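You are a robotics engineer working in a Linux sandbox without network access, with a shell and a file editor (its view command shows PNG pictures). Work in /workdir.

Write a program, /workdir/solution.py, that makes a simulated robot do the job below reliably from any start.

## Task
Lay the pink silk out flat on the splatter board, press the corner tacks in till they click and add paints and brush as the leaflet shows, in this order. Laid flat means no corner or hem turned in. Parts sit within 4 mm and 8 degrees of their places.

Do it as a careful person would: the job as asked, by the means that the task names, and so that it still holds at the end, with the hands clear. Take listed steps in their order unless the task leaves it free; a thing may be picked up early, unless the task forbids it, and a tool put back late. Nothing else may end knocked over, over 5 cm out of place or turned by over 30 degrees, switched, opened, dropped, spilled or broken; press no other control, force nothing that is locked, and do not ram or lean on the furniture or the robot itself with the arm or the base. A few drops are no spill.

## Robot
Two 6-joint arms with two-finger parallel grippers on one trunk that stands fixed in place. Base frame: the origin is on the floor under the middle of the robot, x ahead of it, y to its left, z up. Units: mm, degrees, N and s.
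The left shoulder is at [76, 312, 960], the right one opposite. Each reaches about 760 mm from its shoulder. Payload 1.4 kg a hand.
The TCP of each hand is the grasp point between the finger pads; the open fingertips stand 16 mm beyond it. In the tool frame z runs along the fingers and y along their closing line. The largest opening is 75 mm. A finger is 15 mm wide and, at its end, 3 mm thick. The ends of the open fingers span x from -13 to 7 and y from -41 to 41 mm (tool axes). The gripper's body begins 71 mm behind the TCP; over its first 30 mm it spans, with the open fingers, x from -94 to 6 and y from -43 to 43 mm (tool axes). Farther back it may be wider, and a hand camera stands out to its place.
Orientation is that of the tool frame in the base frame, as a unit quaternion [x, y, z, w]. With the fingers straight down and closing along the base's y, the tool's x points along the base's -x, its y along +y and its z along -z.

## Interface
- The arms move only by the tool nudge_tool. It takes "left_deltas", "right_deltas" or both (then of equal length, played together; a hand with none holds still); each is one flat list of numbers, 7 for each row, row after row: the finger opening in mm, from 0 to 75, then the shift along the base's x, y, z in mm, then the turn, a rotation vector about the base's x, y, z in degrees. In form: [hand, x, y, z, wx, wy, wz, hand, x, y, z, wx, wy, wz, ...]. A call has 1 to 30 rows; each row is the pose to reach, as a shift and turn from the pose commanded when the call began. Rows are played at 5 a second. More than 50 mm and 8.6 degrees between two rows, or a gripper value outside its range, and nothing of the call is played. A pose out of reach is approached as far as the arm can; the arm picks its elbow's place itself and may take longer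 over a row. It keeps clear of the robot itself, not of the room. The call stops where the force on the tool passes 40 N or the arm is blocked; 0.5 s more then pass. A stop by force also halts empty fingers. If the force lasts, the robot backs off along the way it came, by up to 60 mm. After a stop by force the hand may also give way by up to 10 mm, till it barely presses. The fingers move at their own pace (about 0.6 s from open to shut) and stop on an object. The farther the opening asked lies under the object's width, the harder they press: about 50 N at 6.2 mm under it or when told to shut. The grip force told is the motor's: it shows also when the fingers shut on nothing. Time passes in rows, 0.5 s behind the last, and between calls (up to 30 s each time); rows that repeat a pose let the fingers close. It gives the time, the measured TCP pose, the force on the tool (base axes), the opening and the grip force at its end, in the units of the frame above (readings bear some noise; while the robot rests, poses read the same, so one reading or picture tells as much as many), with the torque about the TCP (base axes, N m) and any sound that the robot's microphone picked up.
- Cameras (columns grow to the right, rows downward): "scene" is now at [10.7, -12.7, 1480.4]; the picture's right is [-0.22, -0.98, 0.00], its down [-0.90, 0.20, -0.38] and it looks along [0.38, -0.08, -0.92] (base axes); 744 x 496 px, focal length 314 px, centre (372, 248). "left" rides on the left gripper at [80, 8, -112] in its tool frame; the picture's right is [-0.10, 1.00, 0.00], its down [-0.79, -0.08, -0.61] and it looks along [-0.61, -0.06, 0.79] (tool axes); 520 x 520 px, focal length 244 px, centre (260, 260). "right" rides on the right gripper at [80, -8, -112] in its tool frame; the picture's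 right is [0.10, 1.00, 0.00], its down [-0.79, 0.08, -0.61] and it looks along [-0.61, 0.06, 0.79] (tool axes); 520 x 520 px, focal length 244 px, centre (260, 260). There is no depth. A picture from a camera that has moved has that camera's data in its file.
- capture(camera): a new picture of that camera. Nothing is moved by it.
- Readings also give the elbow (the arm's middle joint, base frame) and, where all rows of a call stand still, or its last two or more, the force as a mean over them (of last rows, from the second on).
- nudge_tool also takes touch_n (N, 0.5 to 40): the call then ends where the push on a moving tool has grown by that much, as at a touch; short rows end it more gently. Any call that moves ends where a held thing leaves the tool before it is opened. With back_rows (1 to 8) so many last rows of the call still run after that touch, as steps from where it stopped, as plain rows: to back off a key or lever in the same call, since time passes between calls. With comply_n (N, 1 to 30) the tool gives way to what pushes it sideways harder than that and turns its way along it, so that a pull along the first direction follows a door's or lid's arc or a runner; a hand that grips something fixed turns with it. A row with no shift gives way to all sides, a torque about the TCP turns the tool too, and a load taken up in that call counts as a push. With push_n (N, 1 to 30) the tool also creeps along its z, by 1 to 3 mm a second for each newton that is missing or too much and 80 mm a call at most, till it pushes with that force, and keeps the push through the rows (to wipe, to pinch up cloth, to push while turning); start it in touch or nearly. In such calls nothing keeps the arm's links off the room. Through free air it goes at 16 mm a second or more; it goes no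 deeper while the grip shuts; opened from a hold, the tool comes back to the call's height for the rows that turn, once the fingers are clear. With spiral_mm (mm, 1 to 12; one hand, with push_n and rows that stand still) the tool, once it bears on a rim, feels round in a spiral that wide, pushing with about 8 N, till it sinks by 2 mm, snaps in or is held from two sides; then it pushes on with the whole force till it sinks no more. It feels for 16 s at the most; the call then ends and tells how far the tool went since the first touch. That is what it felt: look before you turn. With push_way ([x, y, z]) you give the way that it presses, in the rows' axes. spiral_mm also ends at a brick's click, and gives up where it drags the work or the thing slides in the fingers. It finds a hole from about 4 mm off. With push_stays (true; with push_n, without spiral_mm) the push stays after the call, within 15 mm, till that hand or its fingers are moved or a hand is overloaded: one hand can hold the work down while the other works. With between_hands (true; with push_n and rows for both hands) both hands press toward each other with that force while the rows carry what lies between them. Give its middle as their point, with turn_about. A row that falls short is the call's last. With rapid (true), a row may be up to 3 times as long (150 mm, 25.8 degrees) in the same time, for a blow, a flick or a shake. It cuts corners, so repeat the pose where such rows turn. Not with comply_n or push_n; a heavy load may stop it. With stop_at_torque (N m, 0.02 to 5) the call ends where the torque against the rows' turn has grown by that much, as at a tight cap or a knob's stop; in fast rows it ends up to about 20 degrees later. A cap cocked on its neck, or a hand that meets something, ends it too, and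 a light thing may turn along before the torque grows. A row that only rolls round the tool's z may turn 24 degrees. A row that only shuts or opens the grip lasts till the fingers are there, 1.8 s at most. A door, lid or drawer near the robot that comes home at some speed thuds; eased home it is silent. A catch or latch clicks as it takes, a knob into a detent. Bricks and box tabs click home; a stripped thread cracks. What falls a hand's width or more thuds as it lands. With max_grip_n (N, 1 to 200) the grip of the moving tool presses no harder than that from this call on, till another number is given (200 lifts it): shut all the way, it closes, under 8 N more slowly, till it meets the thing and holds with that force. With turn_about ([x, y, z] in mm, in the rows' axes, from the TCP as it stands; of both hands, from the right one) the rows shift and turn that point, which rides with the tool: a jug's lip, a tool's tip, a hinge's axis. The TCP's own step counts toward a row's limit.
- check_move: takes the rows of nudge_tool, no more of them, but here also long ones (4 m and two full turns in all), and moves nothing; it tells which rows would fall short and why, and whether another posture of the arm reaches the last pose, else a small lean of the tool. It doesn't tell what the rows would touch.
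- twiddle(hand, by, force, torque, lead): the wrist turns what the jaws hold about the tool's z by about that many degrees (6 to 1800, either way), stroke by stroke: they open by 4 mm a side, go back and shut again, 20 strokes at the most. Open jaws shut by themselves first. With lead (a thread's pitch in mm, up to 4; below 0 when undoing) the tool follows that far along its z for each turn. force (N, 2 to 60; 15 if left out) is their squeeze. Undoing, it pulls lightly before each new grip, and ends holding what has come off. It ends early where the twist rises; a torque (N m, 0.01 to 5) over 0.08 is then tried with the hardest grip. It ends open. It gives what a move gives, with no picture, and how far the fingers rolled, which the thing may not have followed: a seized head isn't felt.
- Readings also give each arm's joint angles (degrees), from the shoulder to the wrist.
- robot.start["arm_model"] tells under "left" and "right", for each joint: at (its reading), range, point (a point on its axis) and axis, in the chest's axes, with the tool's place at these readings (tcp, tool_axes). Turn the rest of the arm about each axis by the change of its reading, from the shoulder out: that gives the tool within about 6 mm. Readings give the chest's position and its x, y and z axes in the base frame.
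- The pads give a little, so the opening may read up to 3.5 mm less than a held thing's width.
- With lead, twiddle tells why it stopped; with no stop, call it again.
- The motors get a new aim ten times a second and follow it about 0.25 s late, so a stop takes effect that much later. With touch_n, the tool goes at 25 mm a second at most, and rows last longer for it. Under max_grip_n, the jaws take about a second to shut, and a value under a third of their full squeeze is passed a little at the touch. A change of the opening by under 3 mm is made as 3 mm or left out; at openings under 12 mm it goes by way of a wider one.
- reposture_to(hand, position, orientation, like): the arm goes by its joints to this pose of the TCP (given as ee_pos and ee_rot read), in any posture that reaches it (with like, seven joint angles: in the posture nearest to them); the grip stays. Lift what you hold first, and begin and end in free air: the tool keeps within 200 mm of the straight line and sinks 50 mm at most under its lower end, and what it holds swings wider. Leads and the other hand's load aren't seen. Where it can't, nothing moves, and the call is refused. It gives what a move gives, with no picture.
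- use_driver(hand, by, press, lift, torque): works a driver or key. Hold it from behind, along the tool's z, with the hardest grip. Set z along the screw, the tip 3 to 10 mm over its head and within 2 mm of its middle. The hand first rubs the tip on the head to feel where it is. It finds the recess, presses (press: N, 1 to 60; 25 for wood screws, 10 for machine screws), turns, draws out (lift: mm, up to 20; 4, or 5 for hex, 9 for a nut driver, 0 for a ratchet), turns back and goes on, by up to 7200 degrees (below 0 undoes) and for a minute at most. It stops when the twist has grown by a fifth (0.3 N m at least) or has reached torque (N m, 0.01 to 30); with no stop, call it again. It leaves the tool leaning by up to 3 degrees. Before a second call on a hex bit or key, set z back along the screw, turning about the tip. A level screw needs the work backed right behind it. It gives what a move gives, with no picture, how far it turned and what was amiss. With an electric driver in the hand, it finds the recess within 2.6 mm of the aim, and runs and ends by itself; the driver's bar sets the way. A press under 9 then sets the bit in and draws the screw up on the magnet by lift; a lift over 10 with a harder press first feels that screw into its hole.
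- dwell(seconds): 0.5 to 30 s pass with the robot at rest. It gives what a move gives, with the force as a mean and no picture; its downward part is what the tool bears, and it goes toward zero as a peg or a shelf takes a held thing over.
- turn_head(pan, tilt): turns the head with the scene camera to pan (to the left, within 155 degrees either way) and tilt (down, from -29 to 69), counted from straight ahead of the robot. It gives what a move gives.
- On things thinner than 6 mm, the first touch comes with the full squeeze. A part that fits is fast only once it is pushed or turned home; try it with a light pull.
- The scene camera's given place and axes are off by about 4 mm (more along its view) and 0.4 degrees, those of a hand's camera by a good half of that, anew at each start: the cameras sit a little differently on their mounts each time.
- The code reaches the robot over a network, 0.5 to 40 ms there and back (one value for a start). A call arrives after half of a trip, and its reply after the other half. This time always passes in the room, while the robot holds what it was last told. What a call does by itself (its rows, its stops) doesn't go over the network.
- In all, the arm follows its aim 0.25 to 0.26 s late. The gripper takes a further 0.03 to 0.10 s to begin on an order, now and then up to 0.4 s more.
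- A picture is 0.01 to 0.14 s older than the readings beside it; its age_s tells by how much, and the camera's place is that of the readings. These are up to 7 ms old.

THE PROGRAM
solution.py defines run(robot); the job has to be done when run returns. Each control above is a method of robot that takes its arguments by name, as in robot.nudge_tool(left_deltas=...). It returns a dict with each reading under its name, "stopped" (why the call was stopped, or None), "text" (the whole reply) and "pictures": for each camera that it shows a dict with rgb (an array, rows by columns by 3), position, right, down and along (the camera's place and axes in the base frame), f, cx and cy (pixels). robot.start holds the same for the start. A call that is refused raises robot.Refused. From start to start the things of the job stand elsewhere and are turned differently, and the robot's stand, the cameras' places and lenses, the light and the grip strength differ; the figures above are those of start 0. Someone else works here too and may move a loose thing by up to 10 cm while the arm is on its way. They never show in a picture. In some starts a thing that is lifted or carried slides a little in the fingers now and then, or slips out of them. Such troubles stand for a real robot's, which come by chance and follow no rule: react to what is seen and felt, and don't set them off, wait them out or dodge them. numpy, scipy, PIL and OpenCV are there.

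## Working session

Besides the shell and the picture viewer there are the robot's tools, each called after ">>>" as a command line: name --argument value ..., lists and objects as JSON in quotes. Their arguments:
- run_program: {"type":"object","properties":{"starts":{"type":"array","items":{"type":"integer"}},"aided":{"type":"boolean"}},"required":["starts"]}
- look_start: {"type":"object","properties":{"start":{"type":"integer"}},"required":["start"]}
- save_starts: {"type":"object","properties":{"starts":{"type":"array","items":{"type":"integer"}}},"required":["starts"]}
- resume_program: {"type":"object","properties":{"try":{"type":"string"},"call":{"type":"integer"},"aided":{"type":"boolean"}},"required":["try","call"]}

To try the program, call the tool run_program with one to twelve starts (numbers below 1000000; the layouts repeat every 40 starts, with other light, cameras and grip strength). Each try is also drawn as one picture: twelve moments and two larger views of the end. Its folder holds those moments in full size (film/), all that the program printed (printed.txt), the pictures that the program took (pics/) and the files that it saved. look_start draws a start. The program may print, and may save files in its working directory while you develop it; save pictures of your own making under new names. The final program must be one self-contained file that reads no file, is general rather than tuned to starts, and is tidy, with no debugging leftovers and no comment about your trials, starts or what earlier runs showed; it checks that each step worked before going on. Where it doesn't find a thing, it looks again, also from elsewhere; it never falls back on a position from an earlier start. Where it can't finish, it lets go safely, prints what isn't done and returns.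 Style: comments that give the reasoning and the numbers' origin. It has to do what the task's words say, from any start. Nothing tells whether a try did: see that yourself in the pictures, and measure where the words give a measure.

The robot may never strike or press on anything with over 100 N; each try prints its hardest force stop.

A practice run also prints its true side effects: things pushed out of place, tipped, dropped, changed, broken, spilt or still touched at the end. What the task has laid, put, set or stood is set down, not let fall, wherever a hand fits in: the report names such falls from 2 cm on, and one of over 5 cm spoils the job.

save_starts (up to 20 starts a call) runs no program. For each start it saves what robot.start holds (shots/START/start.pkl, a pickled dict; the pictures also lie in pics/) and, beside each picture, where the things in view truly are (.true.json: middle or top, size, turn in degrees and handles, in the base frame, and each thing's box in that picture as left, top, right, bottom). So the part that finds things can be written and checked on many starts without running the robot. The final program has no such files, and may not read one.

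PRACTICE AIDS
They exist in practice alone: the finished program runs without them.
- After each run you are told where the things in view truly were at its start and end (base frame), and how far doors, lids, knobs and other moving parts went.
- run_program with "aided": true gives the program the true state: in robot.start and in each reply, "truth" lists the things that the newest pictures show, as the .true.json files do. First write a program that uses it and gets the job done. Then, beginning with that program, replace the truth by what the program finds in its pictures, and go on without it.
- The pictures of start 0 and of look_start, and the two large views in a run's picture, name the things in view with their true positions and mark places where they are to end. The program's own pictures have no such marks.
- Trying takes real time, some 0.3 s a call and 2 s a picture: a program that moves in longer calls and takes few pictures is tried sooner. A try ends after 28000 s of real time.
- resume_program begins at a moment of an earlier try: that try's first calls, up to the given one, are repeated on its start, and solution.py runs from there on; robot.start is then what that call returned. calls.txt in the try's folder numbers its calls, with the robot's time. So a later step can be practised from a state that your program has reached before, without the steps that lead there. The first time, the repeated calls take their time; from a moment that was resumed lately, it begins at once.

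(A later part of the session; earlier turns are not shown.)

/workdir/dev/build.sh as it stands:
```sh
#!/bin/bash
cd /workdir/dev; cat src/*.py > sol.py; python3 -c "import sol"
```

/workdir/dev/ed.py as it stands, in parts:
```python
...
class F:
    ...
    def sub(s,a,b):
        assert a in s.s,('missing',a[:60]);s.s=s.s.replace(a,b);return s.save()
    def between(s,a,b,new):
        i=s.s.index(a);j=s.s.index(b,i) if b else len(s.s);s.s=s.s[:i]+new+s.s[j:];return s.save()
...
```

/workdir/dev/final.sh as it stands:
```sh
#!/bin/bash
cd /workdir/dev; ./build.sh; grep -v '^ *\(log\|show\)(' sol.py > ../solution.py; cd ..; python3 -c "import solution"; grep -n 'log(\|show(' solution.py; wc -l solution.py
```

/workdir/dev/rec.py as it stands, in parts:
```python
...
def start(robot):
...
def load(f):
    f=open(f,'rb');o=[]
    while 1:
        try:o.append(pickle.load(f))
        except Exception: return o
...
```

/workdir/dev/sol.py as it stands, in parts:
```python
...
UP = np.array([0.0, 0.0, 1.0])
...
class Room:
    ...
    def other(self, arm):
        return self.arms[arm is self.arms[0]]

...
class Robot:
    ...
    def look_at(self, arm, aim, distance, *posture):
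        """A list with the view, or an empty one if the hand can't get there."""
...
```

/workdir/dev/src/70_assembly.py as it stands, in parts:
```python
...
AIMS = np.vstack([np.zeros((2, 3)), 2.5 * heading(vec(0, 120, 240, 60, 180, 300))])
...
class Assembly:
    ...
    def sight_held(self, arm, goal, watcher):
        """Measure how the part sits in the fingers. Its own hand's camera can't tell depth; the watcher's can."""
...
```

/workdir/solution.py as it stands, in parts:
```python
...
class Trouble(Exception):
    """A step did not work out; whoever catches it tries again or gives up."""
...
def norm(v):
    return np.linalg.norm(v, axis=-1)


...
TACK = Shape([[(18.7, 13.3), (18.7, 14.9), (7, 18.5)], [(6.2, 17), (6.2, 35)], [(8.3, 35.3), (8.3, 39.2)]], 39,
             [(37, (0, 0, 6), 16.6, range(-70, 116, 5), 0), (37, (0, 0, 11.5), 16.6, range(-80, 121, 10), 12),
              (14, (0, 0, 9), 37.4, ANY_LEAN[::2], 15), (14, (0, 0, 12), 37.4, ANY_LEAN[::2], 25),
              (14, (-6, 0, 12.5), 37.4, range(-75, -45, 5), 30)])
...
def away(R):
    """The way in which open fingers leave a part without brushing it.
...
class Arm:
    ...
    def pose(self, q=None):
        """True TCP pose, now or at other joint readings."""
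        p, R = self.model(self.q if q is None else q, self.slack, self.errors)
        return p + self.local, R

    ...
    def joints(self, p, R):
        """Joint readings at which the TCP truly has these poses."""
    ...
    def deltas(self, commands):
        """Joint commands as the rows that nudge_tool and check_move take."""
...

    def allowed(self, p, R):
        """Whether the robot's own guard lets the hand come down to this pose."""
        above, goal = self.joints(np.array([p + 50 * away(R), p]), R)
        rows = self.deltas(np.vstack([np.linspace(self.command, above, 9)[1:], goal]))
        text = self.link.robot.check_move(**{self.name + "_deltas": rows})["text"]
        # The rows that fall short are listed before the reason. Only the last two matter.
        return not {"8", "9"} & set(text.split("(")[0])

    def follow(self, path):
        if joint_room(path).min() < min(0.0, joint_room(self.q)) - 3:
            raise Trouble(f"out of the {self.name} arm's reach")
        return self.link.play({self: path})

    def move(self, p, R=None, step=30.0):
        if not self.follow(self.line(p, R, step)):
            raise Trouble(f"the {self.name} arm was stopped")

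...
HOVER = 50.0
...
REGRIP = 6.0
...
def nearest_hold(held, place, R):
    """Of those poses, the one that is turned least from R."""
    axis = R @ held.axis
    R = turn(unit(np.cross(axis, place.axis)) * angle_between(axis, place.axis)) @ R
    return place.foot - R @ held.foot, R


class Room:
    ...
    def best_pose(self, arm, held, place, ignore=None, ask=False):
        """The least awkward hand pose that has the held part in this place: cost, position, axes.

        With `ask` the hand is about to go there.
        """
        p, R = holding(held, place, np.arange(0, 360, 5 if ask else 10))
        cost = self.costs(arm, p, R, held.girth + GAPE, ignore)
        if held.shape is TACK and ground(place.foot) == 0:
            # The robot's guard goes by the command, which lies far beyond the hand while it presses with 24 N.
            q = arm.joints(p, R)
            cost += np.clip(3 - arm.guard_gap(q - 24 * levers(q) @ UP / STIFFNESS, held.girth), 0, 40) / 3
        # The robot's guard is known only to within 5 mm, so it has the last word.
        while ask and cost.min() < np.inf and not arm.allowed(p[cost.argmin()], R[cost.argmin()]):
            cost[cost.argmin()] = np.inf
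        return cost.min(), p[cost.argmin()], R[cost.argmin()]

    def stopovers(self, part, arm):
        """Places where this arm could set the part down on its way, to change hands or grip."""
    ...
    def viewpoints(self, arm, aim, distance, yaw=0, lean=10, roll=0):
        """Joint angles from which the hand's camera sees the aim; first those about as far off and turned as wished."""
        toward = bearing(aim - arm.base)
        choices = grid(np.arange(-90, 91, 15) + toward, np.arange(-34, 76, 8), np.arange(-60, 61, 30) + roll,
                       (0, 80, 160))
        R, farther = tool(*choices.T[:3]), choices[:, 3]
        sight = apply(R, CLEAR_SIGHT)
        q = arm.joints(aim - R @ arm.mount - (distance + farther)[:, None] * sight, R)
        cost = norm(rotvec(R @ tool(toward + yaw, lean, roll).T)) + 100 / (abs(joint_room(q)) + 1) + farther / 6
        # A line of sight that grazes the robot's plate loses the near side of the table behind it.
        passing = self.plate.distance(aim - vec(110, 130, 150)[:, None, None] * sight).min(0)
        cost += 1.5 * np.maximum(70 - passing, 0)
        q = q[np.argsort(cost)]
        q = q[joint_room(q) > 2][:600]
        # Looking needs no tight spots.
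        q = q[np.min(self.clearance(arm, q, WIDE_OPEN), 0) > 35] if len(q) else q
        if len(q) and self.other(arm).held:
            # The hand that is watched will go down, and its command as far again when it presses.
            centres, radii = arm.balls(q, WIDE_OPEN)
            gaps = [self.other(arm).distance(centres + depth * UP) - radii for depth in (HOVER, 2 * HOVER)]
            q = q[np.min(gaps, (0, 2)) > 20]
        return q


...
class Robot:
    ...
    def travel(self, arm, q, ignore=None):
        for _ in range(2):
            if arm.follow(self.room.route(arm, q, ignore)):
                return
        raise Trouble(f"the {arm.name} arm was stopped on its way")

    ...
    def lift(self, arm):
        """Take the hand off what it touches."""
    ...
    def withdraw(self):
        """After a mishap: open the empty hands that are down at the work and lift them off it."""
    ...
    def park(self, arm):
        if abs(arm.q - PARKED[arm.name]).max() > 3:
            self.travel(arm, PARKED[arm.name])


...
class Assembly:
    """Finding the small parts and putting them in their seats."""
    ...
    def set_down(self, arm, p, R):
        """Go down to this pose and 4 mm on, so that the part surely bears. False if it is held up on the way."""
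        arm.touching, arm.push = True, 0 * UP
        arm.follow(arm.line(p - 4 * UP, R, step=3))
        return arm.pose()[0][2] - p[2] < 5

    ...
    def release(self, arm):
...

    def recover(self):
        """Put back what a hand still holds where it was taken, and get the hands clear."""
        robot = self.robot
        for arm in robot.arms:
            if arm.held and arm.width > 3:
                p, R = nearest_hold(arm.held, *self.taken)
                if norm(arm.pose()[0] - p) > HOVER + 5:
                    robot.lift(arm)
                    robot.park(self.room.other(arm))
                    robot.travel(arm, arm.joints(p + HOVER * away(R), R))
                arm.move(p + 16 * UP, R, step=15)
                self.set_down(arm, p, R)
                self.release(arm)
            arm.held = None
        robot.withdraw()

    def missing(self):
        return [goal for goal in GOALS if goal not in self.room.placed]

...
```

```bash
cd /workdir/dev; cp -r src src_049; python3 - <<'EOF'
from ed import F
F('70').between('''        watcher = room.other(arm)
        if not robot.look_at(watcher''','''        self.sight_held(arm, goal, watcher)
        for aim in AIMS''','''        watcher = room.other(arm)
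        if not robot.look_at(watcher, above.foot + 25 * UP, 240, 0, 45):
            watcher = None
''')
EOF
cat ed.py; git status 2>/dev/null | head -3; sed -n '/def place/,/def press_home/p' src/70_assembly.py; grep -n "TACK_TILTS" src/*; sed -n '/^class Part/,/def fit(/p' src/30_parts.py
```

```text
"""tiny edit helpers: F('40').sub(a,b).between(a,b,new).save()"""
import glob
class F:
    def __init__(s,k):s.p=glob.glob(f'/workdir/dev/src/{k}*.py')[0];s.s=open(s.p).read()
    def sub(s,a,b):
        assert a in s.s,('missing',a[:60]);s.s=s.s.replace(a,b);return s.save()
    def between(s,a,b,new):
        i=s.s.index(a);j=s.s.index(b,i) if b else len(s.s);s.s=s.s[:i]+new+s.s[j:];return s.save()
    def save(s):open(s.p,'w').write(s.s);return s
    def place(self, arm, goal):
        """Carry the held part to a seat or stopover and set it down, still holding it. Gives the hand that watches."""
        robot, room = self.robot, self.room
        mouth = HOLDER[2] if norm((goal.foot - HOLDER)[:2]) < 5 else ground(goal.foot)
        depth = max(mouth - goal.foot[2], 0)
        above = goal.at(goal.foot + depth * UP, goal.axis)
        p, R = nearest_hold(arm.held, above, self.pose_for(arm, arm.held, goal)[1])
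        robot.travel(arm, arm.joints(p + (HOVER - depth) * UP, R))
        self.check_grip(arm, arm.held)
        watcher = room.other(arm)
        if not robot.look_at(watcher, above.foot + 25 * UP, 240, 0, 45):
            watcher = None
        self.sight_held(arm, goal, watcher)
        for aim in AIMS:
            p, R = nearest_hold(arm.held, above, R)
            arm.move(p + 12 * UP, R, step=10)
            arm.touching = False
            self.sight_held(arm, goal, watcher)
            p, R = nearest_hold(arm.held, above, R)
            arm.move(p + aim + 5 * UP, R, step=4)
            arm.settle(p + aim + 2 * UP, R)
            if self.lower(arm, goal.at(goal.foot + aim, goal.axis), depth):
                self.check_grip(arm, arm.held)
                return watcher
            arm.push = 0 * UP
        arm.move(p + 12 * UP, R, step=10)
        raise Trouble(f"the {goal.name} does not go into its seat")

    def press_home(self, arm, clicks):
src/30_parts.py:26:TACK_TILTS = (35, 113)
src/30_parts.py:178:                             for tilt in (TACK_TILTS if self.shape is TACK else (90,)) for way in range(0, 360, 60)]
src/50_room.py:232:        tilt = TACK_TILTS[0] if part.axis[2] > 0.5 else 55
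class Part:
    def __init__(self, shape, colour, foot, axis=UP):
        self.shape, self.colour, self.foot, self.axis = shape, colour, foot, axis
        self.quality = 0.0

    @property
    def name(self):
        return {TACK: "tack", POT: self.colour + " pot", BRUSH: "brush"}[self.shape]

    @property
    def centre(self):
        return self.foot + self.axis * self.shape.length / 2

    @property
    def stuck(self):
        return self.foot[2] < TABLE - 8

    @property
    def girth(self):
        """For a part in the tool frame: its width between the fingers."""
        return min(self.shape.holds, key=lambda hold: norm(self.foot + hold[0] * self.axis - hold[1]))[2]

    @property
    def pieces(self):
        return [self.foot + piece @ frame_about(self.axis).T for piece in self.shape.pieces]

    def at(self, foot, axis=UP):
        return Part(self.shape, self.colour, foot, axis)

    def moved(self, p, R):
        """From a frame with this pose into the outer one."""
        return self.at(p + R @ self.foot, R @ self.axis)

    def seen_from(self, p, R):
        return self.at((self.foot - p) @ R, self.axis @ R)

    def resting(self, centre, axis, level):
        """With its middle over this place and its lowest point on this level."""
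        foot = centre - axis * self.shape.length / 2
        return self.at(vec(*foot[:2], level - (self.shape.points @ frame_about(axis)[2]).min()), axis)

    def solid(self):
        return Solid(self.centre, (self.shape.radius, self.shape.radius, self.shape.length / 2),
                     frame_about(self.axis), turned=True)

    def contour(self, view):
        """Points along the silhouette about 2 pixels apart, and their outward normals in the picture."""
        pieces = [piece for piece in self.pieces if piece[:, 2].max() > TABLE] or self.pieces
        hulls, points, normals, owners = [], [], [], []
        for k, piece in enumerate(pieces):
            uv = np.clip(view.project(piece), -2e3, 2e3)
            order = cv2.convexHull(uv.astype(np.float32), returnPoints=False)[:, 0]
            after = np.roll(order, -1)
            edge = uv[after] - uv[order]
            normal = unit(edge[:, ::-1] * (1, -1))
            hulls.append((normal, (normal * uv[order]).sum(1)))
            run = np.r_[0, np.cumsum(norm(edge))]
            count = int(np.clip(run[-1] / 2, 12, 150))
            share, i = np.modf(np.interp((np.arange(count) + 0.5) * run[-1] / count, run, np.arange(len(run))))
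            i = np.minimum(i.astype(int), len(order) - 1)
            points.append(piece[order[i]] + share[:, None] * (piece[after[i]] - piece[order[i]]))
            normals.append(normal[i])
            owners += [k] * count
        points, normals = np.vstack(points), np.vstack(normals)
        uv, height = view.project(points), (points - self.foot) @ self.axis
        keep = ((height <= self.shape.label[0]) | (height >= self.shape.label[1])) & ~view.screened(points)
        for k, (normal, offset) in enumerate(hulls):
            keep &= (np.array(owners) == k) | ((uv @ normal.T - offset).max(1) > 0.5)
        return points[keep], normals[keep]

    def edges(self, view, reach):
        """Seek the silhouette within `reach` pixels: points, normals, offsets and how plain the edge is, 0 to 1."""
        points, normal = self.contour(view)
        steps = np.arange(-reach - 2, reach + 2.01, 0.5)
        path = view.project(points)[:, None] + steps[:, None] * normal[:, None]
        if not len(path):
            return points, normal, steps[:0], steps[:0]
        own, colour, free = (sample(image, path) for image in (view.likeness(self.colour), view.smooth, view.free))
        # The colour test picks the edge; the steepest change of colour places it, as that needs no threshold.
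        plain = np.maximum(own[:, :-8] - own[:, 8:], 0)
        # Any contrast has to do where the colour is lost: an upright handle is in shade before a wall as pale as
        # itself, and a lid that is seen flat mirrors the room.
        flat = abs(unit(view.p - points) @ self.axis) < 0.45
        lost = flat & ((points - self.foot) @ self.axis > 39) & (self.shape is POT)
        lost |= self.shape is BRUSH and self.axis[2] > 0.5
        plain = np.maximum(plain, 0.4 * ramp(norm(colour[:, :-8] - colour[:, 8:]), 5, 30) * lost[:, None])
        plain = plain * (np.minimum(free[:, :-8], free[:, 8:]) > 0.99)
        slope = norm(colour[:, 5:-3] - colour[:, 3:-5])
        steps, rows = steps[4:-4], np.arange(len(path))
        k = np.clip((np.minimum(plain, 0.5) * slope * (1 - 0.4 * (steps / reach) ** 2)).argmax(1), 1, len(steps) - 2)
        a, b, c = (slope[rows, k + d] for d in (-1, 0, 1))
        offset = steps[k] + 0.5 * np.clip(0.5 * (a - c) / np.minimum(a - 2 * b + c, -1e-6), -1, 1)
        seen = free[:, len(steps) // 2:][:, :9].min(1) > 0.99
        return points[seen], normal[seen], offset[seen], plain[rows, k][seen]

    def fit(self, views, sure, tilt, reaches=(8, 5, 3, 2)):
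```

```bash
cd /workdir/dev; python3 - <<'EOF'
from ed import F
F('40').between('''    def allowed(self, p, R):''','''    def follow(self''','''    def objection(self, p, R):
        """Why the robot's own guard would not let the hand come down to this pose; empty if it would."""
        above, goal = self.joints(np.array([p + 50 * away(R), p]), R)
        rows = self.deltas(np.vstack([np.linspace(self.command, above, 9)[1:], goal]))
        text = self.link.robot.check_move(**{self.name + "_deltas": rows})["text"]
        # The rows that fall short are listed before the reason. Only the last two matter.
        return text if {"8", "9"} & set(text.split("(")[0]) else ""

''')
F('50').sub("and not arm.allowed(p[cost.argmin()], R[cost.argmin()])","and arm.objection(p[cost.argmin()], R[cost.argmin()])").sub("q = q[np.min(gaps, (0, 2)) > 20]","q = q[np.min(gaps, (0, 2)) > 30]")
F('70').sub('''            p, R = nearest_hold(arm.held, above, R)
            arm.move(p + 12 * UP, R, step=10)
            arm.touching = False
''','''            p, R = nearest_hold(arm.held, above, R)
            # Setting the part upright swings the arm, maybe too near the watcher to go down and press.
            if watcher and "other arm" in arm.objection(p - 30 * UP, R):
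                robot.park(watcher)
                watcher = None
            arm.move(p + 12 * UP, R, step=10)
            arm.touching = False
''').between('''    def recover(self):''','''    def missing(self)''','''    def put_back(self, arm):
        """Set the held part down where it was taken, or, if it is a tack that stood upright, on a free spot."""
        robot, room, (part, R) = self.robot, self.room, self.taken
        if part.shape is TACK and part.axis[2] > 0.95:
            # Set down on its point, it may go into the table and stick there. Leaning on its disc, it doesn't.
            poses = [room.best_pose(arm, arm.held, stop) + (stop,)
                     for stop in room.stopovers(part, arm) if stop.axis[2] < 0.95]
            _, _, R, part = min(poses + [(10 * REGRIP, None, R, part)], key=lambda pose: pose[0])
        p, R = nearest_hold(arm.held, part, R)
        if norm(arm.pose()[0] - p) > HOVER + 5 or part is not self.taken[0]:
            robot.lift(arm)
            robot.park(room.other(arm))
            robot.travel(arm, arm.joints(p + HOVER * away(R), R))
        arm.move(p + 16 * UP, R, step=15)
        self.set_down(arm, p, R)
        self.release(arm)
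        room.loose.append(part)

    def recover(self):
        """Get the hands empty and clear."""
        for arm in self.robot.arms:
            if arm.held and arm.width > 3:
                self.put_back(arm)
            arm.held = None
        self.robot.withdraw()

''')
EOF
grep -n "allowed" src/* t_*.py | head; ./build.sh; ./final.sh; wc -l ../solution.py; cat rec.py | head -120
```

```text
src/60_silk.py:140:            # Within 1.5 mm is the aim; the longer that takes, the more of the 4 mm allowed will do.
src/60_silk.py:165:        """Lay the silk anew if the head and the hands agree that it has been moved by nearly the 4 mm allowed."""
src/70_assembly.py:317:                # It is left alone: it would come free with a jerk, far harder than the 100 N that are allowed.
2189 solution.py
2189 ../solution.py
"""Recorder for practice runs: wraps the robot, logs to out.txt, pickles views."""
import sys,pickle,time,traceback,numpy as np
np.set_printoptions(precision=1,suppress=True,linewidth=200)
import sol
class Rec:
    def __init__(s,robot):
        s._r=robot;s.start=robot.start;s.Refused=robot.Refused;s.n=0;s.truth=robot.start.get('truth');s.f=open('replies.pkl','wb');s.t=0
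        pickle.dump((0,'start',{},robot.start),s.f)
    def __getattr__(s,name):
        def f(**kw):
            s.n+=1
            r=getattr(s._r,name)(**kw);s.truth=r.get('truth',s.truth);s.t=r.get('t',s.t)
            pickle.dump((s.n,name,kw,r),s.f);s.f.flush()
            if name!='check_move':
                odd=[l for l in r['text'].split('\n') if not l.startswith(('stops so far','t:','left_','right_','chest','head','taken','left joints','right joints'))]
                if odd or r['stopped']: print(f'  [{s.n}]',r['stopped'],'|'.join(odd)[:260])
            return r
        return f
def tsilk():
    s=[t for t in R.truth or [] if t['name']=='pink silk']
    return f"T{(np.array(s[0]['own_corners'])-R.B).round().astype(int).tolist()} {s[0]['lies_open']} top{s[0]['top_z']-760:.0f}".replace(', ',' ') if s else ''
def fmt(x):
    if isinstance(x,sol.Assembly):snap(x);return ''
    if isinstance(x,sol.Silk):
        m=x.miss
        if m<15:return f"lack {x.lacks[:2]} short {x.shortfalls.ravel()} miss {m:.1f} "+tsilk()
        return f'lack {x.lacks[:2].round()} '+tsilk()
    if isinstance(x,sol.Part):
        s=f'<{x.name} {x.centre} tilt {sol.angle_between(x.axis,sol.UP):.0f}@{sol.bearing(x.axis):.0f} q{x.quality:.2f}'
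        T=[t for t in R.truth or [] if x.name.split()[-1]==t['name'].split()[-1] and (x.shape is not sol.POT or x.colour in t['name'])]
        if T:
            t=min(T,key=lambda t:sol.norm(t['centre']-R.B-x.centre));s+=f" err {x.centre-(t['centre']-R.B)} t{t['tilt']}"
        return s+'>'
    return round(float(x),2) if isinstance(x,(float,np.floating)) else x
def start(robot):
    global R
    sys.stdout=open('out.txt','w',buffering=1);R=Rec(robot)
    import os
    R.k=int(os.getcwd().split('start')[-1].split('_')[0]);R.B=LAY[R.k%40][0]
    sol.log=lambda *a:print(f'[{R.n} {R.t:.0f}s]',*[fmt(x) for x in a])
    init=sol.Robot.__init__
    def ini(s,r):init(s,r);R.rob=s
    sol.Robot.__init__=ini
    def show(t,*arms):
        for a in arms:R.capture(camera=a.name)
        R.capture(camera='scene');sol.log(t,tsilk(),*[a.force for a in arms])
    sol.show=show
    ov=sol.Robot.overview
    def o(s):
        v=ov(s);v.n=R.n;pickle.dump(dict(n=R.n,cam='scene',p=v.p,R=v.R,free=np.packbits(v.free>0),gain=v.gain,truth=R.truth),vf);vf.flush();return v
    sol.Robot.overview=o
    vf=open('views.pkl','wb');look=sol.Arm.look
    def lk(s,*a,**k):
        n=len(s.sightings);v=look(s,*a,**k);v.n=R.n
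        pickle.dump(dict(n=R.n,cam=s.name,p=v.p,R=v.R,free=np.packbits(v.free>0),tcp=s.pose(),width=s.width,board=len(s.sightings)>n,local=s.local,gain=v.gain,held=s.held and (s.held.foot,s.held.axis),truth=R.truth),vf);vf.flush();return v
    sol.Arm.look=lk
    return R
sol.Shape.__reduce__=lambda s:{id(sol.TACK):'TACK',id(sol.POT):'POT',id(sol.BRUSH):'BRUSH'}[id(s)]
sol.Link.__getstate__=lambda s:dict(s.__dict__,robot=None)
def snap(o):
    pickle.dump(o,open(f'snap{R.n}.pkl','wb'))
def restore(run,n,robot=None):
    o=pickle.load(open(f'/workdir/runs/{run}/snap{n}.pkl','rb'))
    if robot:o.robot.link.robot=robot;robot.n=n
    return o
def load(f):
    f=open(f,'rb');o=[]
    while 1:
        try:o.append(pickle.load(f))
        except Exception: return o
def views(d):
    rep={r[0]:r[3] for r in load(d+'/replies.pkl')};o={}
    for x in load(d+'/views.pkl'):
        v=sol.View(rep[x['n']]['pictures'][x['cam']],x['p'],x['R']);v.free=np.unpackbits(x['free'])[:v.free.size].reshape(v.free.shape).astype('f4');v.x=x;v.gain=x.get('gain',v.gain);v.n=x['n'];v.solids=solids(int(d.split('start')[-1].split('_')[0]));o[x['n']]=v
    return o
def old():
    o={}
    for k,(rgb,f,c,p,R,free,b) in pickle.load(open('/workdir/dev/old_views.pkl','rb')).items():
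        v=sol.View(dict(rgb=rgb,f=f,cx=c[0],cy=c[1]),p,R);v.free=np.unpackbits(free)[:v.free.size].reshape(v.free.shape).astype('f4');v.board=b;o[k]=v
    return o
LAY=pickle.load(open('/workdir/dev/layouts.pkl','rb'))
def zoom(v,c,mm=35,px=380):
    """virtual camera looking at c, up is up; returns View"""
    import cv2
    z=sol.unit(c-v.p);x=sol.unit(np.cross(z,sol.UP));d=sol.norm(c-v.p)
    w=sol.View(dict(rgb=np.zeros((px,px,3),'u1'),f=px/2/mm*d,cx=px/2,cy=px/2),v.p,np.column_stack([x,np.cross(z,x),z]))
    uv=v.project(w.p+100*w.rays(sol.grid(range(px),range(px))[:,::-1])).reshape(px,px,2).astype('f4')
    w.rgb=cv2.remap(v.rgb,uv[...,0],uv[...,1],cv2.INTER_CUBIC);return w
def sheet(name,ims,cols):
    import cv2
    h=max(i.shape[0] for i in ims);w=max(i.shape[1] for i in ims);m=np.zeros(((len(ims)+cols-1)//cols*h,min(cols,len(ims))*w,3),'u1')
    for k,i in enumerate(ims):m[k//cols*h:k//cols*h+i.shape[0],k%cols*w:k%cols*w+i.shape[1]]=i
    cv2.imwrite(f'/workdir/v/{name}.png',m[...,::-1])
def scenes(ks=range(40)):
    SV=pickle.load(open('/workdir/dev/scene_poses.pkl','rb'))
    for k in ks:
        v=sol.View(pickle.load(open(f'/workdir/shots/{k}/start.pkl','rb'))['pictures']['scene'],*SV[k][:2]);v.balance(None);v.solids=solids(k);yield k,v
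def draw(v,part,mm=35,px=200,text=''):
    import cv2
    w=zoom(v,part.centre,mm,px)
    for u in w.project(part.contour(v)[0]):cv2.circle(w.rgb,tuple(np.round(u).astype(int)),0 if px<250 else 1,(255,0,255),-1)
    cv2.putText(w.rgb,text,(3,12),0,.4,(255,0,0));return w.rgb

def solids(k):
    B,T=LAY[k%40];t=[t for t in T if 'block' in t['name']][0];S=sol.Solid
    return [S((0,0,-520),(2000,2000,500)),S((0,42.6,-50),(154.8,197.4,50)),S((119,198,15),[15]*3),S(t['centre']-B,(55,55,9),sol.rot('z',t['yaw']))]
```

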